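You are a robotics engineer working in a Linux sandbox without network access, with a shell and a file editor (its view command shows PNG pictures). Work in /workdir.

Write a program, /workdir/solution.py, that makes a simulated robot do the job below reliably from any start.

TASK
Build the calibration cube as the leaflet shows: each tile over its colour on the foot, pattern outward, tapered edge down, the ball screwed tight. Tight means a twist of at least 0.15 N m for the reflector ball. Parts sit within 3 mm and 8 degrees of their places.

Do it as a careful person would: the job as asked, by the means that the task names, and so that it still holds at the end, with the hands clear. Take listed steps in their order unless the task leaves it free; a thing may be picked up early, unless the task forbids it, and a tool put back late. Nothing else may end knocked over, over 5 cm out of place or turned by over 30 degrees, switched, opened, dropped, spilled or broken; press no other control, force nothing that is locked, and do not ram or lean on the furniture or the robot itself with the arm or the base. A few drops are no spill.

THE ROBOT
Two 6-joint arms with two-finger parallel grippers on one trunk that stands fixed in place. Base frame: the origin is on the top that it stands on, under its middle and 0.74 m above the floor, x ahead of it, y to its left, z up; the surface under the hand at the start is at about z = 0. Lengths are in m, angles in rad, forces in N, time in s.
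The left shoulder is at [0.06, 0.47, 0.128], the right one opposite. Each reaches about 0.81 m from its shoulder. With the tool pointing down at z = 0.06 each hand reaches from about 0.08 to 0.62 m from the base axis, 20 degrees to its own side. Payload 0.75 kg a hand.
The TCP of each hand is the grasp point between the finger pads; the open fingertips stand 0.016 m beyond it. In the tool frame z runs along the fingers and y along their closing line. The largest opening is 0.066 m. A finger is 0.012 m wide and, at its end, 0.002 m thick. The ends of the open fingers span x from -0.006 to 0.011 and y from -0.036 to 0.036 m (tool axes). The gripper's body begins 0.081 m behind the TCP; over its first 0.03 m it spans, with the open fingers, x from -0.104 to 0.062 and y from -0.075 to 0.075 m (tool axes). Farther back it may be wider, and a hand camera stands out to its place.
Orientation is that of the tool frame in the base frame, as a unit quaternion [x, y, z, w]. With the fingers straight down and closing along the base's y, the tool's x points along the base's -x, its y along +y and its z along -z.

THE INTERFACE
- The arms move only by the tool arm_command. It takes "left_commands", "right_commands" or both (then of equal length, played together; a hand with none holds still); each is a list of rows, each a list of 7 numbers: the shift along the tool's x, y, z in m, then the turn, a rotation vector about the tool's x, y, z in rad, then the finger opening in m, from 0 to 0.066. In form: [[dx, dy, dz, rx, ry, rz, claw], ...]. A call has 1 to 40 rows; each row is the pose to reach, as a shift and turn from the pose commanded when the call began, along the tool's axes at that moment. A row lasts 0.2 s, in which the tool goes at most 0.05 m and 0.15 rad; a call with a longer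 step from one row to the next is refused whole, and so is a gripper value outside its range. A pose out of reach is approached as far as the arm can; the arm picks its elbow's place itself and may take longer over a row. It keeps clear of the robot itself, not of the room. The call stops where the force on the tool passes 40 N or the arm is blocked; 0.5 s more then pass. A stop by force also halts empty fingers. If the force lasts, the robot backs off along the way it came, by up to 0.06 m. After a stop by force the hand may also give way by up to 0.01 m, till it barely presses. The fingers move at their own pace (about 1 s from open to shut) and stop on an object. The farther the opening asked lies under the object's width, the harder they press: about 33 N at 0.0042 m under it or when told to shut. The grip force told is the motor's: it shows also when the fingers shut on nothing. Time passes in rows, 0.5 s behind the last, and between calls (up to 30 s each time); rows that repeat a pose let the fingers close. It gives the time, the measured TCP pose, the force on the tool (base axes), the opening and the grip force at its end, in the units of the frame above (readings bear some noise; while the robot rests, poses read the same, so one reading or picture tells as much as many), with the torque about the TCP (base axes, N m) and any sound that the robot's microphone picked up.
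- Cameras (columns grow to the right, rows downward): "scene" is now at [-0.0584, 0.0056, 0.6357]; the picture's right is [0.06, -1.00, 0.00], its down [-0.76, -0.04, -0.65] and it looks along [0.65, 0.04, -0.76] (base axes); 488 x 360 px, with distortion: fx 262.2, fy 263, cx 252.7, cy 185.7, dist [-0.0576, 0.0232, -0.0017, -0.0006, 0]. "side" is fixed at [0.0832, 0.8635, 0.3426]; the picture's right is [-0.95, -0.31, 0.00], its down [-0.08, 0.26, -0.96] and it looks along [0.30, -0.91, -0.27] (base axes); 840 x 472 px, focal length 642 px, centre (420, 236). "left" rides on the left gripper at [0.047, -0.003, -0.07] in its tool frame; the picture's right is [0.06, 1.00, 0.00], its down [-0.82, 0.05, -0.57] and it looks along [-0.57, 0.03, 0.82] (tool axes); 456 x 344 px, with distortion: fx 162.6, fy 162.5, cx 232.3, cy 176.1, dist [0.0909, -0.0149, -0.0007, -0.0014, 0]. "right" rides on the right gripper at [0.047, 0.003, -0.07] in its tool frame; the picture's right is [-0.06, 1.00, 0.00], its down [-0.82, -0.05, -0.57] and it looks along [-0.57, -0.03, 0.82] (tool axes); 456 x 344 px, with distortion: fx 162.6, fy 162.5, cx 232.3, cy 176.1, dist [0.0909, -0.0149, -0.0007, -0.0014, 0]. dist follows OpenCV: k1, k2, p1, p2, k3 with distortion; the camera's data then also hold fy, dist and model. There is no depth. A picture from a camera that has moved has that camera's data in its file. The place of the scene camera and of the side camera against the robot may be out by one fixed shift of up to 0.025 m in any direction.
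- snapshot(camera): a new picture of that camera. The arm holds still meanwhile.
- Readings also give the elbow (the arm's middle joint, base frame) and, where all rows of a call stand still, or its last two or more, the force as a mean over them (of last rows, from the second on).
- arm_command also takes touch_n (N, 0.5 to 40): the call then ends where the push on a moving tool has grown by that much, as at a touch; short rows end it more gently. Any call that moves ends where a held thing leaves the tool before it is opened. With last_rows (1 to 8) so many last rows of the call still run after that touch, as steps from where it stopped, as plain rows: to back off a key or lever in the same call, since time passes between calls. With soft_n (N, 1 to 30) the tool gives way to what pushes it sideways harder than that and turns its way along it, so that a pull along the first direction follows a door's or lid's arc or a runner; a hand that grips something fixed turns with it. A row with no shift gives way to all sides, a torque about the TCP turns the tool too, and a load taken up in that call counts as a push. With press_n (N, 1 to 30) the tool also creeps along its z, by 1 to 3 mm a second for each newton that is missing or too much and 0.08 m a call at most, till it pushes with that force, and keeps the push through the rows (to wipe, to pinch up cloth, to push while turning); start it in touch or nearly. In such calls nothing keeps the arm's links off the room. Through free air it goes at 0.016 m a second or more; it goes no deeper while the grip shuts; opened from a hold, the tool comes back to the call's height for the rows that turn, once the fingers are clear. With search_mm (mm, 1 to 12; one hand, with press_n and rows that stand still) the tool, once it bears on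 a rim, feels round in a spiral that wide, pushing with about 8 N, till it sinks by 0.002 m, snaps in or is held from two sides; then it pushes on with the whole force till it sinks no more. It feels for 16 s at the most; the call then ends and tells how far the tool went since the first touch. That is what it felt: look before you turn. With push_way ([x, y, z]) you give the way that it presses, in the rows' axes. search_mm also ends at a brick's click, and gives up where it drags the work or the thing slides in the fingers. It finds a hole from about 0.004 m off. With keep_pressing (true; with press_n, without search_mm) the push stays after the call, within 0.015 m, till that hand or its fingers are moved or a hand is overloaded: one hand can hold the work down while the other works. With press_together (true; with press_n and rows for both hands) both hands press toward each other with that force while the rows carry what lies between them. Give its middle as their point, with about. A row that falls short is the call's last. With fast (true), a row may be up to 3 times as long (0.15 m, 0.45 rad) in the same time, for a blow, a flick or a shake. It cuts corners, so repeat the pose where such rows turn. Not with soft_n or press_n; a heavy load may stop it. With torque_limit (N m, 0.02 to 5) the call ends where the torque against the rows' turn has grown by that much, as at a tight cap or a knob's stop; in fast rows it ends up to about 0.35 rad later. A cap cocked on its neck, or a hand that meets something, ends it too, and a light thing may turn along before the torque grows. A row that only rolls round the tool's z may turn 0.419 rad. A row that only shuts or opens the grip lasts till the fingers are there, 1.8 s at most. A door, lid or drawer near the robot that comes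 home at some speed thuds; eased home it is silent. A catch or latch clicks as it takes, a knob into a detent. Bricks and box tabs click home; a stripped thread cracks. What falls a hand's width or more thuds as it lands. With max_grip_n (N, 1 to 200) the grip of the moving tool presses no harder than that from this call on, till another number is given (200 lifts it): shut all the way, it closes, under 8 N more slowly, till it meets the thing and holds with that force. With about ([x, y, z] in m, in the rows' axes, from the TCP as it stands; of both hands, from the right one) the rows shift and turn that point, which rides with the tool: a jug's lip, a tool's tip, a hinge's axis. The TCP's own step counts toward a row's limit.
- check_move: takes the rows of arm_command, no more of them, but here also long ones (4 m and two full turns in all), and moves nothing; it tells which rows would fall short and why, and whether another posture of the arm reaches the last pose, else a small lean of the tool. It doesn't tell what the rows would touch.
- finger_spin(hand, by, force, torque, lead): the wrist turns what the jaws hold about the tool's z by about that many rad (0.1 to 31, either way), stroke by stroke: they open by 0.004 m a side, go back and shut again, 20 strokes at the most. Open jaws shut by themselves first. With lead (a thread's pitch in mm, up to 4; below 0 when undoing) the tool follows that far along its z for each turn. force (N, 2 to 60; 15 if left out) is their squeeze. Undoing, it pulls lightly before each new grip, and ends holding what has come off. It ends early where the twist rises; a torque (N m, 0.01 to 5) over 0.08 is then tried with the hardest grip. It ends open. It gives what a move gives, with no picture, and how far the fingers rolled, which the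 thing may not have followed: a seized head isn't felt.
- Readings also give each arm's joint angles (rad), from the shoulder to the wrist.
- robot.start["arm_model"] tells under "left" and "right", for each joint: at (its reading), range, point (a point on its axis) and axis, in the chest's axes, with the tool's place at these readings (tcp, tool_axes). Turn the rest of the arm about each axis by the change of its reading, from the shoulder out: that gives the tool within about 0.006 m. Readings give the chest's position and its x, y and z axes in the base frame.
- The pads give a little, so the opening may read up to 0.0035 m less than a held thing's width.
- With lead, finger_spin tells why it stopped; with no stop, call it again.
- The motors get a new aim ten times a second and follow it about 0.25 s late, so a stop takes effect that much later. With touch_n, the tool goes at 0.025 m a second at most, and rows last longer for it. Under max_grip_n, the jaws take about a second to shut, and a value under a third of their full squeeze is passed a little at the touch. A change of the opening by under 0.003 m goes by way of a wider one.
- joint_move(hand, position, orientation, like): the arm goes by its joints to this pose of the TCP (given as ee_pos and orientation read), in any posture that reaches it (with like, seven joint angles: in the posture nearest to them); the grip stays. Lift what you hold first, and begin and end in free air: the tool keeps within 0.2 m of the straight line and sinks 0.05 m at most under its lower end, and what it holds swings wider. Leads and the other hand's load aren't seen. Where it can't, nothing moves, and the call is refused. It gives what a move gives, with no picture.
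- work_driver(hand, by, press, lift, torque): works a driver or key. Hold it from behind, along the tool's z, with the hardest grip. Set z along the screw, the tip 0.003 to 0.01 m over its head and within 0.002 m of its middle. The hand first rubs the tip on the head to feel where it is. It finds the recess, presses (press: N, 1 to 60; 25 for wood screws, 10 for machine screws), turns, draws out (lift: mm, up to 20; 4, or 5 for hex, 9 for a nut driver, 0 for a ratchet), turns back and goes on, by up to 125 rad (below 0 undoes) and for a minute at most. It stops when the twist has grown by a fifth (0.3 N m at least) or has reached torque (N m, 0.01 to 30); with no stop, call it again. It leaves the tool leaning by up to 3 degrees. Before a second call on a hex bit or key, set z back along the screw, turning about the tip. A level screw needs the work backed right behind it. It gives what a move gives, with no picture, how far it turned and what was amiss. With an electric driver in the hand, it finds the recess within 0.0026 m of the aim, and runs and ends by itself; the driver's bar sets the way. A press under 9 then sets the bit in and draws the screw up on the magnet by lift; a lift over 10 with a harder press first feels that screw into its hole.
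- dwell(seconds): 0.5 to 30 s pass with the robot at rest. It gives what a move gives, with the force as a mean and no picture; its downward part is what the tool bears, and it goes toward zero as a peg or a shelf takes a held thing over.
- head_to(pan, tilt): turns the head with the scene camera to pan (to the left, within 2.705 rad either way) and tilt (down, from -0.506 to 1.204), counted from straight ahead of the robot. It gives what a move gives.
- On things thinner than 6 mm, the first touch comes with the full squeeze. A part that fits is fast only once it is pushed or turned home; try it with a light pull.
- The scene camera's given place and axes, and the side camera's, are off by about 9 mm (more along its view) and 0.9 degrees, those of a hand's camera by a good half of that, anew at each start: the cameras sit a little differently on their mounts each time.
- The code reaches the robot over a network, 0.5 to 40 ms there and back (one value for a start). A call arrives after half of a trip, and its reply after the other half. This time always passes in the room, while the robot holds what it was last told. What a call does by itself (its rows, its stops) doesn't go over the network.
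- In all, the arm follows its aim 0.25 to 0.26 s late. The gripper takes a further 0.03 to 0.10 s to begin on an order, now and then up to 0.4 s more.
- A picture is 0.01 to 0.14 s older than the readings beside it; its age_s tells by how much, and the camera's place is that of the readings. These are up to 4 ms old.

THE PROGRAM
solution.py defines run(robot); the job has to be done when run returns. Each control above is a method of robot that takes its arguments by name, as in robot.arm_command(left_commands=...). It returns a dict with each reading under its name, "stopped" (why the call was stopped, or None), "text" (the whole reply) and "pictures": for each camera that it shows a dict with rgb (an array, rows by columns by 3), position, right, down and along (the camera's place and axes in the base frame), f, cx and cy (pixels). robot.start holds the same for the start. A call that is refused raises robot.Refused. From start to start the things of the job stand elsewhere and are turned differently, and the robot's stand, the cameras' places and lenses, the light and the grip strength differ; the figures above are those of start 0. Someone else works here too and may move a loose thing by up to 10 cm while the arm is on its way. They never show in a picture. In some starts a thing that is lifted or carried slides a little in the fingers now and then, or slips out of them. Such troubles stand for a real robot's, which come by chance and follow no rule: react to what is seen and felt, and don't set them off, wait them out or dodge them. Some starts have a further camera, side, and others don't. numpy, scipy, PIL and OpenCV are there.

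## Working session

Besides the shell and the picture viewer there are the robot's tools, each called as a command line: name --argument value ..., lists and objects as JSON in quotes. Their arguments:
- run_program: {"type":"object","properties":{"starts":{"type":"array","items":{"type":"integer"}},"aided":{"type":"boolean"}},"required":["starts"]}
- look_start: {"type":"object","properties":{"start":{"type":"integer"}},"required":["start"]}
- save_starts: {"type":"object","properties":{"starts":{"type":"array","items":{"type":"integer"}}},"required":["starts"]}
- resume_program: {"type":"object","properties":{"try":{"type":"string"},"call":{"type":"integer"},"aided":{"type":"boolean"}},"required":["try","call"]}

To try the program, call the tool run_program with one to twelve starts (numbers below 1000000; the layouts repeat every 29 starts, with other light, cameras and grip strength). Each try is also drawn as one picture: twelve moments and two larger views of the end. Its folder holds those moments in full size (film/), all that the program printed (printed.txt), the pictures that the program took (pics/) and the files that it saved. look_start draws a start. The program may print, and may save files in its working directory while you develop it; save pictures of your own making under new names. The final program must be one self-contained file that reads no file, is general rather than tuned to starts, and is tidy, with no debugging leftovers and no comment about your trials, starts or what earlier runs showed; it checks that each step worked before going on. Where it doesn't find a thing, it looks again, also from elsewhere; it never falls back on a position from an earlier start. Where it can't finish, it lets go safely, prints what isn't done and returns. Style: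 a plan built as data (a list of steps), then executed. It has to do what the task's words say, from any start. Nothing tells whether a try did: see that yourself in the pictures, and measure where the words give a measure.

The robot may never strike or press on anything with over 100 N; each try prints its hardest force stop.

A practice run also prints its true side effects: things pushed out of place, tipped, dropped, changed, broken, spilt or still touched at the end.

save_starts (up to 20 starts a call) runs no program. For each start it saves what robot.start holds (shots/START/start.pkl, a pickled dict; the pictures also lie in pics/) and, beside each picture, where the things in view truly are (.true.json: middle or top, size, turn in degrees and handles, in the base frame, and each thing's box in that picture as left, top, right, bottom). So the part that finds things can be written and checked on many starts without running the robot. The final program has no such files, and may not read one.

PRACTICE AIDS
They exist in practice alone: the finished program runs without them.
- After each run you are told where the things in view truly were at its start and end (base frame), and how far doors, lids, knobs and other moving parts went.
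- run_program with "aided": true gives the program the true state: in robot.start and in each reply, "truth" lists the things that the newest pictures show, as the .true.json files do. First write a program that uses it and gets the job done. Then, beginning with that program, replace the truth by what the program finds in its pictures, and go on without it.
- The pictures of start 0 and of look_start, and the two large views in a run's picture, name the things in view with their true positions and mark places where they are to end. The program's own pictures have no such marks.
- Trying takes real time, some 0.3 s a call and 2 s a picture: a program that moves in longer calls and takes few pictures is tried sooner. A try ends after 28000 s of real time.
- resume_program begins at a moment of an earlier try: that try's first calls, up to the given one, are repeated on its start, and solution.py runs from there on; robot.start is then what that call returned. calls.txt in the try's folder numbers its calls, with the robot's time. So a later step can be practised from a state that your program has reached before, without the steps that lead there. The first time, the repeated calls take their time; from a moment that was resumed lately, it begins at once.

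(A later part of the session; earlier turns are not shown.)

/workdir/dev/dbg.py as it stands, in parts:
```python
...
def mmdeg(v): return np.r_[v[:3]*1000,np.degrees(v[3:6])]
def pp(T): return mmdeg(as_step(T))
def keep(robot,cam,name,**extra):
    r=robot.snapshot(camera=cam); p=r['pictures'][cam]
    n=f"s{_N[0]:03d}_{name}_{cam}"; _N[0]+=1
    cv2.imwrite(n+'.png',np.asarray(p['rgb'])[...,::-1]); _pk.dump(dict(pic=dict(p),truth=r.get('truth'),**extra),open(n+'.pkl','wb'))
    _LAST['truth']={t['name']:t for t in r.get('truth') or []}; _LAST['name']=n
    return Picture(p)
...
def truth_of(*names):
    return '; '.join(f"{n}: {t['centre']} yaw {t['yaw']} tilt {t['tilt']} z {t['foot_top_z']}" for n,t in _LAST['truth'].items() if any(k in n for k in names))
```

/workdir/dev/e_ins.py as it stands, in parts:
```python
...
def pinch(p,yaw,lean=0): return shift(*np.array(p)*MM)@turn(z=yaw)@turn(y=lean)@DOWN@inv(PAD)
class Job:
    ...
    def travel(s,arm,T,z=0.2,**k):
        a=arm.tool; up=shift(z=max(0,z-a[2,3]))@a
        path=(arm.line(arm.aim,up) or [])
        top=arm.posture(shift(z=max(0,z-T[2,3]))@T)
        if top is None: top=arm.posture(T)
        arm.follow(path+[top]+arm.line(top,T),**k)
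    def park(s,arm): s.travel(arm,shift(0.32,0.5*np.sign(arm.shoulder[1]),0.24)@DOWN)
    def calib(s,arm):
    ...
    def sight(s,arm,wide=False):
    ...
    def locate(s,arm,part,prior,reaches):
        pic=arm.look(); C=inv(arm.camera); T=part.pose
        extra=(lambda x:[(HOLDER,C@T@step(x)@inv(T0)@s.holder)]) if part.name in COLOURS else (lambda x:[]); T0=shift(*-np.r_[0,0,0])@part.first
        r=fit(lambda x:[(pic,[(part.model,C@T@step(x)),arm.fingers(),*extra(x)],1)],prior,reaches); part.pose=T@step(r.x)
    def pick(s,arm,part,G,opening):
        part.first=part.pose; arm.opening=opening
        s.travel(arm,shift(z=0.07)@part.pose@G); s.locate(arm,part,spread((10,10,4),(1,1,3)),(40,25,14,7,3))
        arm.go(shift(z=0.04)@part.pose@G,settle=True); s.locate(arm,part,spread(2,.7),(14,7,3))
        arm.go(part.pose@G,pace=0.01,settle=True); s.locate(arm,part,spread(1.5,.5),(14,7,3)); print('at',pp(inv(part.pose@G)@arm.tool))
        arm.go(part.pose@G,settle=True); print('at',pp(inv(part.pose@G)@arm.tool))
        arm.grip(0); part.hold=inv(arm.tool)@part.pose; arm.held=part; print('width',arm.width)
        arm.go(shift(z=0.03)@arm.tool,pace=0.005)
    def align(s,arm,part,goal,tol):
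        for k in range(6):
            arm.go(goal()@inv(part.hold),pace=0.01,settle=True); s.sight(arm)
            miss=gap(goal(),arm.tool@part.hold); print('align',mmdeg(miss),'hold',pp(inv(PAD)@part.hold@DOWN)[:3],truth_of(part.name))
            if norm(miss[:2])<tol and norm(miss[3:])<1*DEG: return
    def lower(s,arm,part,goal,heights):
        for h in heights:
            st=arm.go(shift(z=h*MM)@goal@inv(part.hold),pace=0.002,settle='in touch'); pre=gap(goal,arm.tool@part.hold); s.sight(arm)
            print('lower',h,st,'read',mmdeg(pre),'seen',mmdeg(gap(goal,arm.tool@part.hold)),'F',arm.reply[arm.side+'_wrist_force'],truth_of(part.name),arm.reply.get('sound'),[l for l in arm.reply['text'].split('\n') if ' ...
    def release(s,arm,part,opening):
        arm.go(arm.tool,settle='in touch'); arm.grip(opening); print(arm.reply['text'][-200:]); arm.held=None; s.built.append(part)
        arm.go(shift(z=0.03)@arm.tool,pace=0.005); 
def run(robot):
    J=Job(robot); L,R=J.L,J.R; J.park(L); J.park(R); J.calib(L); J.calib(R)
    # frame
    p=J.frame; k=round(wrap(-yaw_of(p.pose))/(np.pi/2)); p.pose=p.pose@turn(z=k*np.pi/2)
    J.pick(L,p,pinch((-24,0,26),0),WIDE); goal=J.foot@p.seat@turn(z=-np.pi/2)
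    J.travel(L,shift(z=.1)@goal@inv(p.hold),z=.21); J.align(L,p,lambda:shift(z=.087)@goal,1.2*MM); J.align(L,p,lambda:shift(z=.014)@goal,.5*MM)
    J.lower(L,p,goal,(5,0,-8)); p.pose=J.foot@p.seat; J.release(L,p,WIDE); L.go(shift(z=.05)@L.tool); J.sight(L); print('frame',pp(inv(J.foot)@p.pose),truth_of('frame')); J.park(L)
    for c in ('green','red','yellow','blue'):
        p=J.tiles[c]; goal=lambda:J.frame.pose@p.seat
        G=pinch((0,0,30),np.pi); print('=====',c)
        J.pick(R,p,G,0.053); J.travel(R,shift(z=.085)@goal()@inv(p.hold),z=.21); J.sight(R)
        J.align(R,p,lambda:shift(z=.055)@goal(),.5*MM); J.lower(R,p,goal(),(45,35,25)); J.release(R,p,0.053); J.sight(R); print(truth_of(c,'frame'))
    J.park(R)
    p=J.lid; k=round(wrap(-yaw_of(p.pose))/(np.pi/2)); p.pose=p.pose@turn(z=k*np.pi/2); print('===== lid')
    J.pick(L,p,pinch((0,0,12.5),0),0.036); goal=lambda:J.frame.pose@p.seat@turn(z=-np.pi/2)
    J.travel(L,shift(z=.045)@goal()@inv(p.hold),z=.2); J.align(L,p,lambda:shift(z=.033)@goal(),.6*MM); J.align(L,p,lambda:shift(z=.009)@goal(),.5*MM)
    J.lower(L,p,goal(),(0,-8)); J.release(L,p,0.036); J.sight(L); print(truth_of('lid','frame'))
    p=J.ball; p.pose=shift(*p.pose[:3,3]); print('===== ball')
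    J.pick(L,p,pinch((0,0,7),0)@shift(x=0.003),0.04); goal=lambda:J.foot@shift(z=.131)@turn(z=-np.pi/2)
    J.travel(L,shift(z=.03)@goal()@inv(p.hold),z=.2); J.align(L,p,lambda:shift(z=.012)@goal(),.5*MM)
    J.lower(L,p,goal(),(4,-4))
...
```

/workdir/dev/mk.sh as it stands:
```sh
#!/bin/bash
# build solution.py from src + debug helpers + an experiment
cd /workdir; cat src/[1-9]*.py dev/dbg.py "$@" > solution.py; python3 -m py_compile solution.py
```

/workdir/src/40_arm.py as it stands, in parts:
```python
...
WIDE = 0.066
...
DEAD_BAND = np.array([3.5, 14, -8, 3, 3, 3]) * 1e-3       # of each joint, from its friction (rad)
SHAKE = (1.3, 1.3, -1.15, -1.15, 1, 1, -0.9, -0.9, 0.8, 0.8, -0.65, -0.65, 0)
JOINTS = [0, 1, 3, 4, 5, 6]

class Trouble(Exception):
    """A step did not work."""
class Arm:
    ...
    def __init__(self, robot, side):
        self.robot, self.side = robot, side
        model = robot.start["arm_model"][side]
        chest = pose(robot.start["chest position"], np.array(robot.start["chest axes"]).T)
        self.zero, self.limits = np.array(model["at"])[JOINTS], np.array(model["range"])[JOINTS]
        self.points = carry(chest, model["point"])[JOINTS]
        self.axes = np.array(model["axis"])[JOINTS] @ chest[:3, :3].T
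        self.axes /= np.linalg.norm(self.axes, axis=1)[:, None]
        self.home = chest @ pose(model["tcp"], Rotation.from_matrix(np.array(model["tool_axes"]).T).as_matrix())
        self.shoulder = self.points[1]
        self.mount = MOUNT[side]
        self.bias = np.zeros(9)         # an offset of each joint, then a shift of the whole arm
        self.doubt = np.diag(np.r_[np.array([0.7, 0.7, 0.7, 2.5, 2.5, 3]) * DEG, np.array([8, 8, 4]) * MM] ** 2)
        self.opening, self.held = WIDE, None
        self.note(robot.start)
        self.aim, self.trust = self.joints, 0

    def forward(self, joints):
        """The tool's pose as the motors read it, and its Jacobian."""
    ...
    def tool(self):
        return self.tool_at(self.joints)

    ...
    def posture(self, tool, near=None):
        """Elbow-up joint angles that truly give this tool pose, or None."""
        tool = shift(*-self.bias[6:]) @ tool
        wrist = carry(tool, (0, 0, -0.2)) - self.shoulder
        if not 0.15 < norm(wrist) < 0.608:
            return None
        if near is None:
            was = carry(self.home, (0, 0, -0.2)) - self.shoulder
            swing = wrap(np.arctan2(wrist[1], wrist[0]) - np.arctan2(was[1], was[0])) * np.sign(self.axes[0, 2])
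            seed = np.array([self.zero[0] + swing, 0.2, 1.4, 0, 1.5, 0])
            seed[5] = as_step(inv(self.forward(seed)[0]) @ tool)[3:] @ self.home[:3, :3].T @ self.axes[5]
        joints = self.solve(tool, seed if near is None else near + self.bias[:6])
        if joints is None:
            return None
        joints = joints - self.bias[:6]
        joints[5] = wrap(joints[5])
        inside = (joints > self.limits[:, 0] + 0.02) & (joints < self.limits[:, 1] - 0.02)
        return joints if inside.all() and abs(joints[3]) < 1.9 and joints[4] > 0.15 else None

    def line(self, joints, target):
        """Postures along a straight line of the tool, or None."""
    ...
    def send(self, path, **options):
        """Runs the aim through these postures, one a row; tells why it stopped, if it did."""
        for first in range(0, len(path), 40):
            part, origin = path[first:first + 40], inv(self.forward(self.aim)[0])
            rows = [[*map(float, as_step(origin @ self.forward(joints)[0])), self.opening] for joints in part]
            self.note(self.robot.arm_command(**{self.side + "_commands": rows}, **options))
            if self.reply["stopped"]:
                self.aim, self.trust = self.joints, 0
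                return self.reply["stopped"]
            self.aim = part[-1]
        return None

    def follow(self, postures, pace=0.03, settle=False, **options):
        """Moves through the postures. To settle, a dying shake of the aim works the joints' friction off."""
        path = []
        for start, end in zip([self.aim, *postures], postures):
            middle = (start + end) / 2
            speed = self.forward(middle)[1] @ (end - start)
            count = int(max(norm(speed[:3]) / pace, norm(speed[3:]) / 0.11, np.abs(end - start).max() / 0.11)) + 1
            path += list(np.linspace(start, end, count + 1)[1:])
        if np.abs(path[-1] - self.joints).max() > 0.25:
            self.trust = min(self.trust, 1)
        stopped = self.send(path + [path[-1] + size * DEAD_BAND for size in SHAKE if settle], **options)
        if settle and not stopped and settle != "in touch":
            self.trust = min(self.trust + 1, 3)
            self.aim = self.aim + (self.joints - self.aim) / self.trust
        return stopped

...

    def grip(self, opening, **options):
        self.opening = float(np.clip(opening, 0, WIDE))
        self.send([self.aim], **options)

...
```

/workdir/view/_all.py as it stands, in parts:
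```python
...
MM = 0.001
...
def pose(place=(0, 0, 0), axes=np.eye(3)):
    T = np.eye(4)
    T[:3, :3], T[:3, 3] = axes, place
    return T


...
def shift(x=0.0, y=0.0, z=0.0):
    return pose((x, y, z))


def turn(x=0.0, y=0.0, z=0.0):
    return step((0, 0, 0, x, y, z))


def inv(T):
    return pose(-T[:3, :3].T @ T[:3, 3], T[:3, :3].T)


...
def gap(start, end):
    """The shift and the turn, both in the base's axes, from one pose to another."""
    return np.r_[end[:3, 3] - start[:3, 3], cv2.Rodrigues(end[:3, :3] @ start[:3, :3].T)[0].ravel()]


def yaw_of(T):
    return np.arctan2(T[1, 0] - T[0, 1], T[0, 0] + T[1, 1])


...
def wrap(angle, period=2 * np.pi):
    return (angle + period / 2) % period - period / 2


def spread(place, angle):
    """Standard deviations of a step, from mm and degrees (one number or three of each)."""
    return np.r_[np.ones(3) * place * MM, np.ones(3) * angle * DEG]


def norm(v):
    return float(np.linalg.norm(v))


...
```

run_program --starts '[3,4,6]' --aided true

```text
start 3: the program ran to its end; ended at 397 s after 92 calls; force stops 0; side effects: none; picture: runs/013_start3/film.png
truly, at the start (base frame, m): cube frame middle [0.243, 0.256, 0.028], turned -70.0 degrees; red marker tile middle [0.233, -0.397, 0.031], turned -116.0 degrees; green marker tile middle [0.291, -0.278, 0.031], turned -116.0 degrees; blue marker tile middle [0.204, -0.456, 0.031], turned -116.0 degrees; yellow marker tile middle [0.262, -0.337, 0.031], turned -116.0 degrees; cube lid middle [0.363, 0.046, 0.009], turned 1.0 degrees; reflector ball middle [0.313, 0.197, 0.019], turned -164.0 degrees; target foot middle [0.288, -0.072, 0.069], turned -90.0 degrees; calibration cube leaflet middle [0.548, -0.083, 0.133],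 turned -89.0 degrees; tile holder middle [0.248, -0.367, 0.009], turned -116.0 degrees
truly, at the end (base frame, m): cube frame middle [0.243, 0.256, 0.028], turned -70.0 degrees; red marker tile middle [0.233, -0.397, 0.031], turned -116.0 degrees; green marker tile middle [0.291, -0.278, 0.031], turned -116.0 degrees; blue marker tile middle [0.204, -0.456, 0.031], turned -116.0 degrees; yellow marker tile middle [0.262, -0.337, 0.031], turned -116.0 degrees; cube lid middle [0.363, 0.046, 0.009], turned 1.0 degrees; reflector ball middle [0.313, 0.197, 0.019], turned -164.0 degrees; target foot middle [0.288, -0.072, 0.069], turned -90.0 degrees; calibration cube leaflet middle [0.548, -0.083, 0.133], turned -89.0 degrees; tile holder middle [0.248, -0.367, 0.009], turned -116.0 degrees
[  0.     1.65 -35.95   0.    34.3    0.03]
(2, 0.8, 0, 0)               mean [ 0.5   0.49 -0.89 -0.36 -0.    0.1 ] std [0.35 0.36 1.57 0.17 0.1  0.04]
(3, 0.8, 0, 0)               mean [ 0.49  0.68 -1.33 -0.39 -0.    0.11] std [0.37 0.59 2.14 0.12 0.14 0.  ]
(2, 0.8, 1, 0.6)             mean [ 0.26  0.61 -3.26 -0.51  0.11  0.13] std [0.3  0.38 1.28 0.16 0.15 0.04]
(2, 0.8, 1.5, 0.6)           mean [ 0.06  0.69 -3.34 -0.59  0.14  0.13] std [0.38 0.22 0.96 0.16 0.14 0.04]
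(2, 0.5, 1.5, 0.5, 10, 8)    mean [ 0.17  0.81 -4.58 -0.59  0.1   0.14] std [0.23 0.31 0.95 0.12 0.09 0.05]
(2.5, 0.3, 2, 0.3, 8, 12)    mean [-0.19  0.25 -5.37 -0.71  0.25  0.1 ] std [0.52 0.65 0.49 0.16 0.1  0.04]
(2, 1.2, 1.3, 1, 12, 4)      mean [ 0.24  0.88 -3.71 -0.48  0.13  0.11] std [0.26 0.3  0.7  0.13 0.09 0.08]
(2, 0.8, 1.3, 0.8, 12, 4, (1, 1, 1, 1, 1, 1)) mean [ 0.4   0.7  -3.9  -0.56  0.1   0.08] std [0.28 0.4  1.24 0.15 0.12 0.06]
(2, 0.8, 1.3, 0.8, 12, 4, (1, 1, -1, -1, -1, 1)) mean [ 0.08  0.8  -3.44 -0.56  0.09  0.15] std [0.39 0.27 0.93 0.12 0.08 0.06]

start 4: the program ran to its end; ended at 399 s after 92 calls; force stops 0; side effects: none; picture: runs/013_start4/film.png
truly, at the start (base frame, m): cube frame middle [0.302, 0.106, 0.028], turned -167.0 degrees; red marker tile middle [0.295, -0.336, 0.031], turned -95.0 degrees; green marker tile middle [0.307, -0.205, 0.031], turned -95.0 degrees; blue marker tile middle [0.289, -0.402, 0.031], turned -95.0 degrees; yellow marker tile middle [0.301, -0.271, 0.031], turned -95.0 degrees; cube lid middle [0.173, 0.195, 0.009], turned -41.0 degrees; reflector ball middle [0.365, 0.226, 0.019], turned 111.0 degrees; target foot middle [0.338, -0.072, 0.069], turned -90.0 degrees; calibration cube leaflet middle [0.593, 0.02, 0.133], turned -91.0 degrees; tile holder middle [0.298, -0.303, 0.009], turned -95.0 degrees
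truly, at the end (base frame, m): cube frame middle [0.302, 0.106, 0.028], turned -167.0 degrees; red marker tile middle [0.295, -0.336, 0.031], turned -95.0 degrees; green marker tile middle [0.307, -0.205, 0.031], turned -95.0 degrees; blue marker tile middle [0.289, -0.402, 0.031], turned -95.0 degrees; yellow marker tile middle [0.301, -0.271, 0.031], turned -95.0 degrees; cube lid middle [0.173, 0.195, 0.009], turned -41.0 degrees; reflector ball middle [0.365, 0.226, 0.019], turned 111.0 degrees; target foot middle [0.338, -0.072, 0.069], turned -90.0 degrees; tile holder middle [0.298, -0.303, 0.009], turned -95.0 degrees; calibration cube leaflet middle [0.593, 0.02, 0.133], turned -91.0 degrees
[  0.     1.67 -35.98   0.    34.31   0.03]
(2, 0.8, 0, 0)               mean [ 0.65  0.74 -0.77 -0.33 -0.06 -0.18] std [0.35 0.36 1.14 0.12 0.12 0.1 ]
(3, 0.8, 0, 0)               mean [ 0.91  1.04 -0.82 -0.27 -0.1  -0.11] std [0.33 0.41 2.24 0.16 0.13 0.11]
(2, 0.8, 1, 0.6)             mean [ 0.53  0.77 -2.88 -0.48  0.04 -0.11] std [0.54 0.54 1.53 0.11 0.08 0.11]
(2, 0.8, 1.5, 0.6)           mean [ 0.85  0.76 -2.92 -0.47 -0.   -0.18] std [0.3  0.4  1.5  0.12 0.08 0.1 ]
(2, 0.5, 1.5, 0.5, 10, 8)    mean [ 0.56  0.58 -4.11 -0.56  0.09 -0.08] std [0.59 0.75 1.22 0.21 0.11 0.11]
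(2.5, 0.3, 2, 0.3, 8, 12)    mean [ 0.62  0.04 -4.82 -0.71  0.1  -0.1 ] std [0.44 0.68 0.97 0.11 0.11 0.15]
(2, 1.2, 1.3, 1, 12, 4)      mean [ 0.89  0.1  -4.29 -0.65  0.14 -0.08] std [0.62 0.86 1.24 0.18 0.08 0.1 ]
(2, 0.8, 1.3, 0.8, 12, 4, (1, 1, 1, 1, 1, 1)) mean [ 1.14  0.59 -3.85 -0.5   0.01 -0.11] std [0.37 0.28 1.23 0.15 0.09 0.1 ]
(2, 0.8, 1.3, 0.8, 12, 4, (1, 1, -1, -1, -1, 1)) mean [ 0.5   0.98 -3.85 -0.43 -0.04 -0.27] std [0.7  0.31 0.97 0.1  0.06 0.06]

start 6: the program ran to its end; ended at 393 s after 92 calls; force stops 0; side effects: none; picture: runs/013_start6/film.png
truly, at the start (base frame, m): cube frame middle [0.324, 0.305, 0.028], turned -47.0 degrees; red marker tile middle [0.235, -0.228, 0.031], turned -62.0 degrees; green marker tile middle [0.173, -0.112, 0.031], turned -62.0 degrees; blue marker tile middle [0.266, -0.287, 0.031], turned -62.0 degrees; yellow marker tile middle [0.204, -0.17, 0.031], turned -62.0 degrees; cube lid middle [0.362, -0.098, 0.009], turned 160.0 degrees; reflector ball middle [0.223, 0.256, 0.019], turned 61.0 degrees; target foot middle [0.288, 0.078, 0.069], turned -90.0 degrees; tile holder middle [0.22, -0.199, 0.009], turned -62.0 degrees; calibration cube leaflet middle [0.552, 0.076, 0.133], turned -89.0 degrees
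truly, at the end (base frame, m): cube frame middle [0.324, 0.305, 0.028], turned -47.0 degrees; red marker tile middle [0.235, -0.228, 0.031], turned -62.0 degrees; green marker tile middle [0.173, -0.112, 0.031], turned -62.0 degrees; blue marker tile middle [0.266, -0.287, 0.031], turned -62.0 degrees; yellow marker tile middle [0.204, -0.17, 0.031], turned -62.0 degrees; cube lid middle [0.362, -0.098, 0.009], turned 160.0 degrees; reflector ball middle [0.223, 0.256, 0.019], turned 61.0 degrees; target foot middle [0.288, 0.078, 0.069], turned -90.0 degrees; tile holder middle [0.22, -0.199, 0.009], turned -62.0 degrees; calibration cube leaflet middle [0.552, 0.076, 0.133], turned -89.0 degrees
[  0.     1.68 -35.98   0.    34.3    0.02]
(2, 0.8, 0, 0)               mean [-0.14  0.59 -1.95 -0.19  0.19  0.03] std [0.37 0.44 2.48 0.23 0.14 0.14]
(3, 0.8, 0, 0)               mean [0.05 0.33 1.1  0.13 0.03 0.03] std [0.76 0.34 1.64 0.23 0.1  0.14]
(2, 0.8, 1, 0.6)             mean [-0.32  0.15 -0.34 -0.05  0.08  0.06] std [0.37 0.61 2.3  0.24 0.13 0.14]
(2, 0.8, 1.5, 0.6)           mean [-0.59  0.22 -1.94 -0.1   0.18  0.06] std [0.39 0.7  1.53 0.12 0.13 0.12]
(2, 0.5, 1.5, 0.5, 10, 8)    mean [-0.55 -0.11 -2.53 -0.19  0.2   0.04] std [0.49 0.76 1.45 0.14 0.08 0.06]
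(2.5, 0.3, 2, 0.3, 8, 12)    mean [-0.91 -0.04 -3.08 -0.31  0.27  0.  ] std [0.62 0.57 0.84 0.16 0.08 0.13]
(2, 1.2, 1.3, 1, 12, 4)      mean [-0.45  0.01 -2.76 -0.2   0.18  0.11] std [0.59 0.37 0.9  0.11 0.12 0.  ]
(2, 0.8, 1.3, 0.8, 12, 4, (1, 1, 1, 1, 1, 1)) mean [-0.06  0.57 -2.26 -0.1   0.14  0.08] std [0.42 0.63 1.49 0.25 0.11 0.1 ]
(2, 0.8, 1.3, 0.8, 12, 4, (1, 1, -1, -1, -1, 1)) mean [-0.33  0.4  -1.23 -0.06  0.17  0.13] std [0.51 0.43 0.53 0.15 0.12 0.07]
```

```bash
cd /workdir; python3 - <<'EOF'
s=open('src/40_arm.py').read()
s=s.replace('''SHAKE = (1.3, 1.3, -1.15, -1.15, 1, 1, -0.9, -0.9, 0.8, 0.8, -0.65, -0.65, 0)
''','''SHAKE = np.array([2, 1.3, 1.3, 2, 2, 2]), np.full(6, 0.8)   # a glide's first and last shake, in dead bands
''')
s=s.replace("self.aim, self.trust = self.joints, 0\n\n    def forward","self.aim, self.slack = self.joints, 6.0\n\n    def forward")
s=s.replace("self.aim, self.trust = self.joints, 0\n","self.aim, self.slack = self.joints, 6.0\n")
s=s.replace('''        joints[5] = wrap(joints[5])
''','''        if near is None:
            joints[5] = wrap(joints[5])
''')
i=s.index("    def follow("); j=s.index("    def grip(")
s=s[:i]+'''    def follow(self, postures, pace=0.03, **options):
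        """Moves through the postures, by at most `pace` a row."""
        path = []
        for start, end in zip([self.aim, *postures], postures):
            speed = self.forward((start + end) / 2)[1] @ (end - start)
            count = int(max(norm(speed[:3]) / pace, norm(speed[3:]) / 0.11, np.abs(end - start).max() / 0.11)) + 1
            path += list(np.linspace(start, end, count + 1)[1:])
        return self.send(path, **options)

    def way_to(self, target):
        path = self.line(self.aim, target)
        if path is None:
            raise Trouble(f"the {self.side} arm cannot reach {target[:3, 3].round(3)}")
        return path

    def go(self, target, **options):
        """Moves the tool along a straight line."""
        return self.follow(self.way_to(target), **options)

    def glide(self, target, free=True):
        """Moves a short way precisely: a fading shake of the aim keeps the joints from sticking.

        In free air, what is left between the aim and the joints is sag, and the aim is corrected for it.
        """
        postures = np.array([self.aim, *self.way_to(target)])
        count = max(12, 5 * len(postures) - 5)
        shares = np.r_[np.arange(1, count + 1) / count, np.ones(4)] * (len(postures) - 1)
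        path = np.transpose([np.interp(shares, range(len(postures)), joint) for joint in postures.T])
        path += np.linspace(*SHAKE, len(path)) * DEAD_BAND * (-1) ** np.arange(len(path))[::-1, None]
        stopped = self.send([*path, postures[-1]])
        if free and not stopped:
            self.slack = self.slack / (self.slack + 1)
            self.aim = self.aim + self.slack * (self.joints - self.aim)
        return stopped

'''+s[j:]
s=s.replace('''            self.aim = part[-1]
''','''            self.slack = min(self.slack + 0.05 + (np.abs(part[-1] - self.aim).max() / 0.15) ** 2, 6.0)
            self.aim = part[-1]
''')
open('src/40_arm.py','w').write(s)

s=open('dev/e_ins.py').read()
i=s.index("    def pick(")
s=s[:i]+'''    def pick(s,arm,part,G,opening):
        part.first=part.pose; arm.opening=opening
        s.travel(arm,shift(z=0.07)@part.pose@G); s.locate(arm,part,spread((10,10,4),(1,1,3)),(40,25,14,7,3))
        arm.glide(shift(z=0.04)@part.pose@G); s.locate(arm,part,spread(2,.7),(14,7,3))
        arm.glide(shift(z=0.002)@part.pose@G); s.locate(arm,part,spread(1.5,.5),(14,7,3)); print('at',pp(inv(part.pose@G)@arm.tool))
        arm.glide(part.pose@G); print('at',pp(inv(part.pose@G)@arm.tool))
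        arm.grip(0); part.hold=inv(arm.tool)@part.pose; arm.held=part; print('width',arm.width)
        arm.glide(shift(z=0.025)@arm.tool)
    def to(s,arm,part,goal,h,free=True,off=(0,0),look=True):
        st=arm.glide(shift(off[0]*MM,off[1]*MM,h*MM)@goal()@inv(part.hold),free); pre=gap(goal(),arm.tool@part.hold)
        if look: s.sight(arm)
        miss=gap(goal(),arm.tool@part.hold)
        print('to',h,st or '','read',mmdeg(pre),'seen',mmdeg(miss),'F',arm.reply[arm.side+'_wrist_force'],[l for l in arm.reply['text'].split('\\n') if 'heard' in l])
        return miss
    def thread(s,arm,part,goal,entry,depth=5):
        s.to(arm,part,goal,entry+12)
        for off in [(0,0),(0,0),(.7,0),(-.7,0),(0,.7),(0,-.7)]:
            for k in range(3):
                m=s.to(arm,part,goal,entry+5)
                if norm(m[:2])<.8*MM: break
            m=s.to(arm,part,goal,entry-depth,False,off)
            if m[2]<(entry-1.8)*MM: print('  ENTERED'); return
            print('  BLOCKED')
        raise Trouble('blocked')
    def release(s,arm,part,opening):
        arm.grip(opening); print([l for l in arm.reply['text'].split('\\n') if 'heard' in l]); arm.held=None; s.built.append(part)
        arm.go(shift(z=0.03)@arm.tool,pace=0.005); 
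def run(robot):
    J=Job(robot); L,R=J.L,J.R; J.park(L); J.park(R); J.calib(L); J.calib(R)
    # frame
    p=J.frame; k=round(wrap(-yaw_of(p.pose))/(np.pi/2)); p.pose=p.pose@turn(z=k*np.pi/2)
    J.pick(L,p,pinch((-24,0,26),0),WIDE); goal=lambda:J.foot@p.seat@turn(z=-np.pi/2)
    J.travel(L,shift(z=.1)@goal()@inv(p.hold),z=.21); J.sight(L); J.to(L,p,goal,88); J.thread(L,p,goal,9,7)
    J.to(L,p,goal,-3,False); p.pose=J.foot@p.seat; J.release(L,p,WIDE); L.go(shift(z=.05)@L.tool); J.sight(L); print('frame',pp(inv(J.foot)@p.pose),truth_of('frame')); J.park(L)
    for c in ('green','red','yellow','blue'):
        p=J.tiles[c]; goal=lambda:J.frame.pose@p.seat
        G=pinch((0,0,30),np.pi); print('=====',c)
        J.pick(R,p,G,0.053); J.travel(R,shift(z=.085)@goal()@inv(p.hold),z=.21); J.sight(R)
        J.thread(R,p,goal,50); J.to(R,p,goal,38,False,look=False); J.to(R,p,goal,27,False); J.release(R,p,0.053); J.sight(R); print(truth_of(c,'frame'))
    J.park(R)
    p=J.lid; k=round(wrap(-yaw_of(p.pose))/(np.pi/2)); p.pose=p.pose@turn(z=k*np.pi/2); print('===== lid')
    J.pick(L,p,pinch((0,0,12),0),0.036); goal=lambda:J.frame.pose@p.seat@turn(z=-np.pi/2)
    J.travel(L,shift(z=.05)@goal()@inv(p.hold),z=.2); J.sight(L); J.thread(L,p,goal,26.5); J.thread(L,p,goal,4,6)
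    J.release(L,p,0.036); J.sight(L); print(truth_of('lid','frame'))
    p=J.ball; p.pose=shift(*p.pose[:3,3]); print('===== ball')
    J.pick(L,p,pinch((0,0,7),0)@shift(x=0.003),0.04); goal=lambda:J.foot@shift(z=.131)@turn(z=-np.pi/2)
    J.travel(L,shift(z=.03)@goal()@inv(p.hold),z=.2); J.sight(L); J.to(L,p,goal,20); J.to(L,p,goal,13); J.to(L,p,goal,13); J.to(L,p,goal,2,False); print(truth_of('ball','lid'))
'''
open('dev/e_ins.py','w').write(s)
EOF
dev/mk.sh dev/e_ins.py
```

```text
(no output)
```

run_program --starts '[2]' --aided true

```text
start 2: the program ran to its end; ended at 475 s after 198 calls; force stops 0; side effects: mc ball is still touched; picture: runs/014_start2/film.png
truly, at the start (base frame, m): cube frame middle [0.203, 0.13, 0.028], turned -122.0 degrees; red marker tile middle [0.211, -0.316, 0.031], turned -71.0 degrees; green marker tile middle [0.168, -0.191, 0.031], turned -71.0 degrees; blue marker tile middle [0.232, -0.379, 0.031], turned -71.0 degrees; yellow marker tile middle [0.19, -0.254, 0.031], turned -71.0 degrees; cube lid middle [0.308, 0.211, 0.009], turned -124.0 degrees; reflector ball middle [0.063, 0.215, 0.019], turned -106.0 degrees; calibration cube leaflet middle [0.489, -0.147, 0.133], turned -90.0 degrees; target foot middle [0.238, -0.022, 0.069], turned -90.0 degrees; tile holder middle [0.2, -0.285, 0.009], turned -71.0 degrees
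truly, at the end (base frame, m): cube frame middle [0.238, -0.022, 0.088], turned 180.0 degrees; red marker tile middle [0.213, -0.022, 0.091], turned -90.0 degrees; green marker tile middle [0.238, -0.047, 0.091], turned 0.0 degrees; blue marker tile middle [0.263, -0.022, 0.091], turned 90.0 degrees; yellow marker tile middle [0.238, 0.003, 0.091], turned 180.0 degrees; cube lid middle [0.238, -0.022, 0.122], turned -180.0 degrees; reflector ball middle [0.238, -0.023, 0.156], turned 166.0 degrees; target foot middle [0.238, -0.022, 0.069], turned -90.0 degrees; calibration cube leaflet middle [0.489, -0.147, 0.133], turned -90.0 degrees; tile holder middle [0.194, -0.288, 0.009], turned -72.0 degrees
 0.12  0.05  0.05  0.05] 0.7s
to 9  read [-0.17 -0.56 13.41 -0.47 -0.11  0.05] seen [-0.1  -0.33 13.1  -0.53 -0.14 -0.01] F [-2.7, 7.3, -2.3] []
   fit s070_lid_left ['220/223', '89/89', '82/82'] [-0.07 -0.05 -0.01 -0.06 -0.03  0.04] [-0.33 -0.02  0.13 -0.01  0.44  0.07] [-0.02  0.04  0.08 -0.03 -0.06 -0.02] 0.7s
to -2  read [ 0.03 -0.29  0.56 -0.2   0.01 -0.09] seen [ 0.05 -0.66  0.36  0.27  0.04 -0.15] F [-0.2, 0.0, 0.4] []
  ENTERED
[]
   fit s071_look_left ['225/226', '66/66'] [ 0.17  0.19 -0.25 -0.01 -0.07 -0.11] [0. 0. 0. 0. 0. 0.] [-0.05  0.09  0.1  -0.08 -0.08  0.23] 0.6s
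cube frame: [0.238, -0.022, 0.088] yaw 179.0 tilt 0 z [0.06, 0.116]; cube lid: [0.238, -0.022, 0.122] yaw 179.0 tilt 0 z [0.112, 0.131]
===== ball
   fit s072_look_left ['40/40'] [ 0.1  -0.25 -0.89  0.32 -1.15 -0.15] 0.2s
   fit s073_look_left ['54/55'] [ 0.33 -0.24  0.25  0.19 -0.42  0.  ] 0.1s
   fit s074_look_left ['94/96'] [ 0.46 -0.56 -0.23 -0.15 -0.19 -0.01] 0.1s
at [ 0.55 -0.22 -2.09 -0.04  0.19  0.27]
at [-0.54  0.64  0.32 -0.03 -0.03  0.05]
width 0.0202
   fit s075_ball_left ['223/223', '57/68', '61/61'] [ 0.43  0.1  -1.14 -0.02 -0.16 -0.12] [ 0.13 -0.14  0.24 -0.19 -0.38  0.13] [ 0.07  0.1  -0.02 -0.08  0.03 -0.16] 0.6s
   fit s076_ball_left ['206/208', '59/68', '65/65'] [ 0.22 -0.08  1.16  0.09 -0.17 -0.01] [-0.08 -0.05 -0.02  0.19 -0.27  0.17] [ 0.09  0.02  0.05 -0.03 -0.03  0.01] 0.7s
to 20  read [-0.01 -0.74 21.13  0.03  0.46  0.02] seen [-0.18 -0.69 20.21 -0.26  0.68 -0.15] F [-3.5, 9.0, -2.9] []
   fit s077_ball_left ['211/213', '54/71', '71/71'] [ 0.54  0.15  0.29  0.18 -0.27  0.06] [ 0.78 -0.11  0.04  0.33  0.31  0.05] [-0.   -0.36  0.21 -0.28 -0.    0.39] 0.6s
to 13  read [0.36 0.17 8.19 0.54 0.16 0.11] seen [0.3  1.39 7.93 0.78 0.53 0.05] F [-1.7, 5.7, -3.1] []
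   fit s078_ball_left ['212/215', '55/68', '70/70'] [-0.22  0.04 -0.27  0.11 -0.06 -0.01] [ 0.13 -0.09 -0.06  0.24  0.28  0.05] [ 0.06 -0.03 -0.12  0.12  0.08  0.03] 0.6s
to 13  read [ 1.08  0.51 10.38  0.29  0.04  0.21] seen [ 0.98  0.49 10.65  0.54  0.3   0.17] F [1.7, -3.2, 0.2] []
   fit s079_ball_left ['221/225', '57/67', '73/73'] [ 0.27  0.11 -0.29  0.2  -0.13  0.1 ] [-0.16 -0.04  0.    0.01 -0.13  0.08] [ 0.05 -0.01 -0.08 -0.07  0.02  0.3 ] 0.7s
to 2  read [ 0.67  0.16  7.03 -0.76 -0.18  0.07] seen [ 0.7   0.17  7.27 -0.92 -0.14 -0.03] F [-1.0, 2.5, 2.4] []
cube lid: [0.238, -0.022, 0.122] yaw -180.0 tilt 0 z [0.112, 0.131]; reflector ball: [0.238, -0.023, 0.156] yaw 166.0 tilt 1 z [0.137, 0.176]
```

```bash
cd /workdir; grep -v "   fit" runs/014_start2/printed.txt | cut -c1-230; grep -n "" runs/014_start2/calls.txt | tail -12
```

```text
at [ 0.12 -0.32 -2.43  0.05  0.13 -0.05]
at [ 0.92  0.82 -0.48 -0.28  0.21 -0.29]
width 0.0583
to 88  read [ 0.4  -0.37 82.94  0.63  0.21  0.16] seen [-0.14 -0.35 82.16  0.71  0.29  0.12] F [1.2, -4.6, 0.0] []
to 21  read [ 0.34 -1.   19.34  0.06 -0.01 -0.18] seen [ 0.57 -1.7  19.53  0.   -0.01 -0.18] F [2.3, -5.6, 0.0] []
to 14  read [ 0.21  1.05 14.13  0.33  0.16 -0.06] seen [-0.17  0.85 14.1   0.4   0.19 -0.07] F [1.3, -3.1, 0.1] []
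to 14  read [ 0.25  0.42 13.68  0.07  0.02  0.24] seen [ 0.03  0.34 13.66  0.18  0.03  0.23] F [3.0, -6.2, 0.3] []
to 2  read [-0.42  0.24  6.08 -0.23 -0.19  0.  ] seen [-0.26  0.24  6.02 -0.11 -0.18  0.  ] F [0.6, 1.6, -1.4] []
  ENTERED
to -3  read [ 0.45 -0.46  1.53 -0.52 -0.24  0.04] seen [ 0.49 -0.41  1.72 -0.51 -0.23 -0.02] F [-0.9, 0.6, -0.9] []
[]
frame [ 0.23  0.2  60.12 -0.13 -0.09  0.05] cube frame: [0.238, -0.022, 0.088] yaw 180.0 tilt 0 z [0.06, 0.116]
===== green
at [-2.35  0.91 -3.77 -0.06 -0.8  -0.15]
at [-0.01  0.05  0.82  0.16 -0.05 -0.28]
width 0.0423
to 62  read [ 0.4  -0.06 61.17 -0.21  0.03 -0.02] seen [ 0.28 -0.12 60.79 -0.69 -0.02 -0.1 ] F [-1.5, -1.7, -1.3] []
to 55  read [-0.11  0.82 51.59 -0.2   0.15 -0.19] seen [-0.16  0.77 51.67 -0.05  0.18 -0.26] F [1.0, 2.6, 0.6] []
to 45  read [-0.01  0.42 44.86  0.03  0.11 -0.06] seen [ 0.21  0.19 44.69  0.08  0.08  0.17] F [0.4, 3.9, 1.4] []
  ENTERED
to 38  read [ 0.43 -0.68 40.    0.    0.17  0.04] seen [ 0.43 -0.68 40.    0.    0.17  0.04] F [-2.1, -4.2, -2.5] []
to 27  read [ 0.7   1.   30.33  0.5  -0.15  0.02] seen [ 0.77  0.29 29.8   0.64 -0.33 -0.01] F [2.0, 1.7, 0.6] []
[]
cube frame: [0.238, -0.022, 0.088] yaw 180.0 tilt 0 z [0.06, 0.116]; green marker tile: [0.238, -0.047, 0.091] yaw 0.0 tilt 0 z [0.066, 0.116]
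===== red
at [-0.88  0.52 -1.92 -0.29 -0.58  0.33]
at [ 0.09  0.42  0.55 -0.03 -0.06 -0.01]
width 0.0423
to 62  read [ 2.38  0.64 61.65 -0.19 -0.2  -0.18] seen [ 2.36  0.72 61.53 -0.19 -0.24 -0.14] F [0.9, 2.2, 0.8] []
to 55  read [-0.02 -0.69 49.45 -0.42 -0.13 -0.07] seen [ 0.04 -0.77 49.51 -0.51 -0.08 -0.12] F [0.7, 3.0, -0.2] []
to 45  read [-0.1   0.42 43.98 -0.28  0.04 -0.08] seen [-0.11  0.21 43.87 -0.3   0.09 -0.06] F [0.5, 1.8, -0.4] []
  ENTERED
to 38  read [-0.32  0.01 39.36 -0.18  0.09 -0.14] seen [-0.32  0.01 39.36 -0.18  0.09 -0.14] F [-0.3, -1.2, -1.0] []
to 27  read [-0.46  0.71 29.63  0.16 -0.13  0.04] seen [-0.37  0.46 29.7   0.27 -0.19  0.82] F [0.0, 0.1, -0.2] []
[]
cube frame: [0.238, -0.022, 0.088] yaw 179.0 tilt 0 z [0.06, 0.116]; red marker tile: [0.213, -0.021, 0.091] yaw -91.0 tilt 0 z [0.066, 0.116]
===== yellow
at [ 0.32 -0.37 -1.01  0.24 -0.21  0.07]
at [ 0.91  0.23  0.11  0.09  0.01 -0.05]
width 0.0423
to 62  read [ 0.9  -0.78 57.09 -1.08  0.04 -0.03] seen [ 0.81 -0.64 56.43 -0.82 -0.01 -0.05] F [0.2, 0.4, -1.1] []
to 55  read [ 0.99  1.06 51.2  -0.18 -0.01  0.08] seen [ 1.01  0.87 51.14 -0.28 -0.05  0.18] F [-0.2, 1.1, -0.9] []
to 55  read [ 0.09 -0.18 53.14 -0.2   0.03 -0.07] seen [ 0.08 -0.25 53.13 -0.17 -0.13 -0.05] F [-0.7, -0.3, -2.8] []
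to 45  read [-0.18 -0.05 45.71  0.08 -0.05 -0.16] seen [-0.08  0.38 45.83  0.29 -0.04  0.18] F [0.1, -2.2, -1.9] []
  ENTERED
to 38  read [-0.56 -0.43 40.34  0.13 -0.04  0.05] seen [-0.56 -0.43 40.34  0.13 -0.04  0.05] F [-0.7, -4.6, -3.0] []
to 27  read [ 0.3   1.26 31.32  0.62 -0.03  0.03] seen [-0.07  1.15 31.19  0.85 -0.09  0.22] F [1.4, 4.4, 1.7] []
[]
cube frame: [0.238, -0.022, 0.088] yaw 179.0 tilt 0 z [0.06, 0.116]; yellow marker tile: [0.239, 0.004, 0.091] yaw 179.0 tilt 0 z [0.066, 0.116]
===== blue
at [-1.02 -0.03 -1.96 -0.21 -0.34 -0.01]
at [ 0.8  -0.8  -0.39 -0.04  0.03 -0.02]
width 0.0423
to 62  read [ 0.92 -0.92 53.88 -1.39  0.02 -0.13] seen [ 0.96 -0.81 54.36 -1.4  -0.12  0.01] F [1.2, 3.4, -0.6] []
to 55  read [ 1.23  1.23 52.92 -0.15 -0.12  0.29] seen [ 1.4   1.26 52.86 -0.3  -0.34  0.31] F [2.9, 7.0, 1.0] []
to 55  read [ 0.44 -0.79 53.61 -0.18  0.   -0.26] seen [ 0.31 -0.78 53.84 -0.13  0.09 -0.38] F [1.1, 3.7, -0.3] []
to 55  read [-0.47 -0.87 55.96 -0.13 -0.02 -0.16] seen [-0.41 -0.92 55.56 -0.19  0.01 -0.07] F [0.7, 1.7, -0.7] []
to 45  read [ 0.34  0.36 46.32  0.27 -0.1   0.12] seen [ 0.62 -0.09 46.42  0.17 -0.44 -0.22] F [0.0, -0.6, -1.1] []
  ENTERED
to 38  read [-0.58 -0.61 39.07  0.17 -0.09 -0.06] seen [-0.58 -0.61 39.07  0.17 -0.09 -0.06] F [-1.0, -0.3, -1.6] []
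to 27  read [ 0.28 -0.42 32.78  0.39 -0.32 -0.01] seen [ 0.54 -0.13 32.63  0.4  -0.81  0.06] F [-1.1, -2.7, -0.5] []
[]
cube frame: [0.238, -0.022, 0.088] yaw 179.0 tilt 0 z [0.06, 0.116]; blue marker tile: [0.263, -0.022, 0.091] yaw 89.0 tilt 0 z [0.066, 0.116]
===== lid
at [-0.59 -0.81 -3.37  0.32 -0.2  -0.03]
at [ 0.43  0.15  0.16 -0.09  0.02 -0.38]
width 0.0211
to 38.5  read [-0.7   0.1  32.83  0.96 -0.25  0.07] seen [-0.81  0.15 33.26  1.07 -0.3   0.01] F [1.1, -4.0, 1.5] []
to 31.5  read [ 0.24 -0.81 28.44  0.19 -0.19 -0.31] seen [ 0.25 -0.92 28.53  0.2  -0.06 -0.18] F [3.3, -9.7, 2.4] []
to 31.5  read [-0.29  0.84 30.23  0.29  0.02 -0.02] seen [-0.35  0.67 30.08  0.3   0.06 -0.12] F [-0.1, -0.7, -1.4] []
to 21.5  read [-0.52  0.32 20.73  0.14  0.22 -0.2 ] seen [-0.27  0.75 21.   -0.26  0.13 -0.24] F [0.3, -1.4, -2.0] []
  ENTERED
to 16  read [-0.74  0.92 20.59 -0.36 -0.11 -0.18] seen [-0.87  0.82 20.48 -0.41 -0.2  -0.1 ] F [-0.4, 4.6, -2.4] []
to 9  read [-0.72 -0.01 14.66 -0.49 -0.12 -0.06] seen [-0.79 -0.06 14.59 -0.42 -0.19  0.  ] F [-0.7, 2.9, -1.9] []
to -2  read [ 0.58 -0.88  9.95 -1.15 -0.41 -0.06] seen [ 0.41 -0.76 10.05 -1.2  -0.33 -0.01] F [0.4, 0.4, 9.5] []
  BLOCKED
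to 9  read [-0.17 -0.56 13.41 -0.47 -0.11  0.05] seen [-0.1  -0.33 13.1  -0.53 -0.14 -0.01] F [-2.7, 7.3, -2.3] []
to -2  read [ 0.03 -0.29  0.56 -0.2   0.01 -0.09] seen [ 0.05 -0.66  0.36  0.27  0.04 -0.15] F [-0.2, 0.0, 0.4] []
  ENTERED
[]
cube frame: [0.238, -0.022, 0.088] yaw 179.0 tilt 0 z [0.06, 0.116]; cube lid: [0.238, -0.022, 0.122] yaw 179.0 tilt 0 z [0.112, 0.131]
===== ball
at [ 0.55 -0.22 -2.09 -0.04  0.19  0.27]
at [-0.54  0.64  0.32 -0.03 -0.03  0.05]
width 0.0202
to 20  read [-0.01 -0.74 21.13  0.03  0.46  0.02] seen [-0.18 -0.69 20.21 -0.26  0.68 -0.15] F [-3.5, 9.0, -2.9] []
to 13  read [0.36 0.17 8.19 0.54 0.16 0.11] seen [0.3  1.39 7.93 0.78 0.53 0.05] F [-1.7, 5.7, -3.1] []
to 13  read [ 1.08  0.51 10.38  0.29  0.04  0.21] seen [ 0.98  0.49 10.65  0.54  0.3   0.17] F [1.7, -3.2, 0.2] []
to 2  read [ 0.67  0.16  7.03 -0.76 -0.18  0.07] seen [ 0.7   0.17  7.27 -0.92 -0.14 -0.03] F [-1.0, 2.5, 2.4] []
cube lid: [0.238, -0.022, 0.122] yaw -180.0 tilt 0 z [0.112, 0.131]; reflector ball: [0.238, -0.023, 0.156] yaw 166.0 tilt 1 z [0.137, 0.176]
187:187 446.8 s arm_command
188:188 450.8 s arm_command
189:189 456.7 s arm_command
190:190 456.8 s snapshot
191:191 461.3 s arm_command
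192:192 461.3 s snapshot
193:193 466.0 s arm_command
194:194 466.0 s snapshot
195:195 470.6 s arm_command
196:196 470.7 s snapshot
197:197 475.3 s arm_command
198:198 475.3 s snapshot
```

View /workdir/runs/014_start2/film.png

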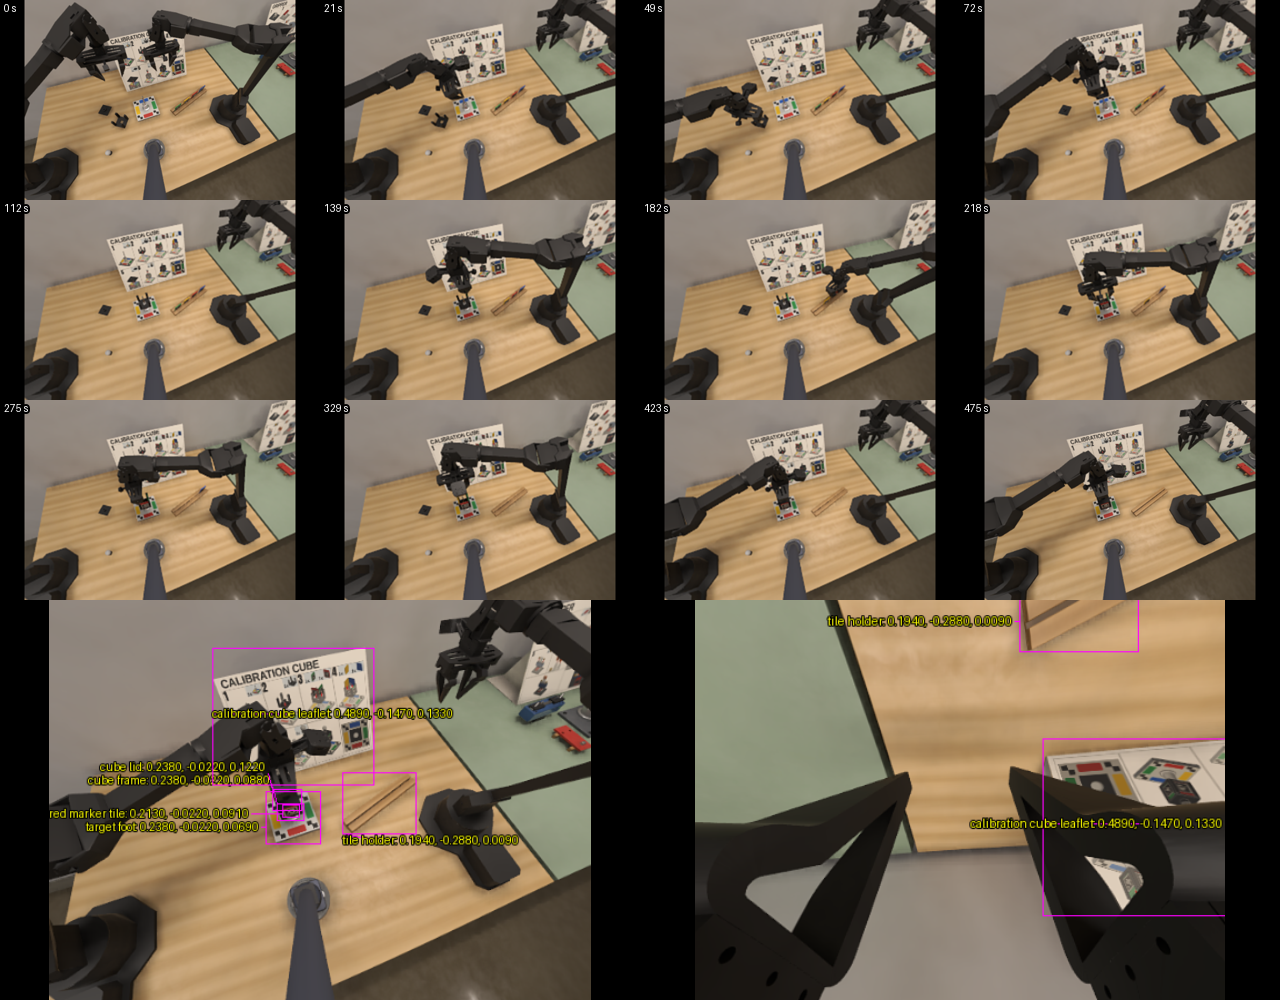

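```bash
cd /workdir; cat > dev/e_spin.py <<'EOF'

def brief(r,h='left'):
    T=pose(r[h+'_ee_pos'],Rotation.from_quat(r[h+'_orientation']).as_matrix())
    print(r['clock'],r[h+'_ee_pos'],'J6',r[h+'_joint angles'][6],'F',r[h+'_wrist_force'],'M',r[h+'_torque'],'w',r[h+'_width'],[l for l in r['text'].split('\n') if not l.startswith(('left_','right_','chest','head p','clock','left j','right j'))])
def run(robot):
    print(list(robot.start))
    brief(robot.start)
    for k in range(4):
        r=robot.finger_spin(hand='left',by=25,lead=1,torque=0.25,force=20); brief(r); keep(robot,'left','spin'); print(truth_of('ball','lid','foot'))
        if r['left_width']<0.01: break
EOF
dev/mk.sh dev/e_spin.py
```

```text
(no output)
```

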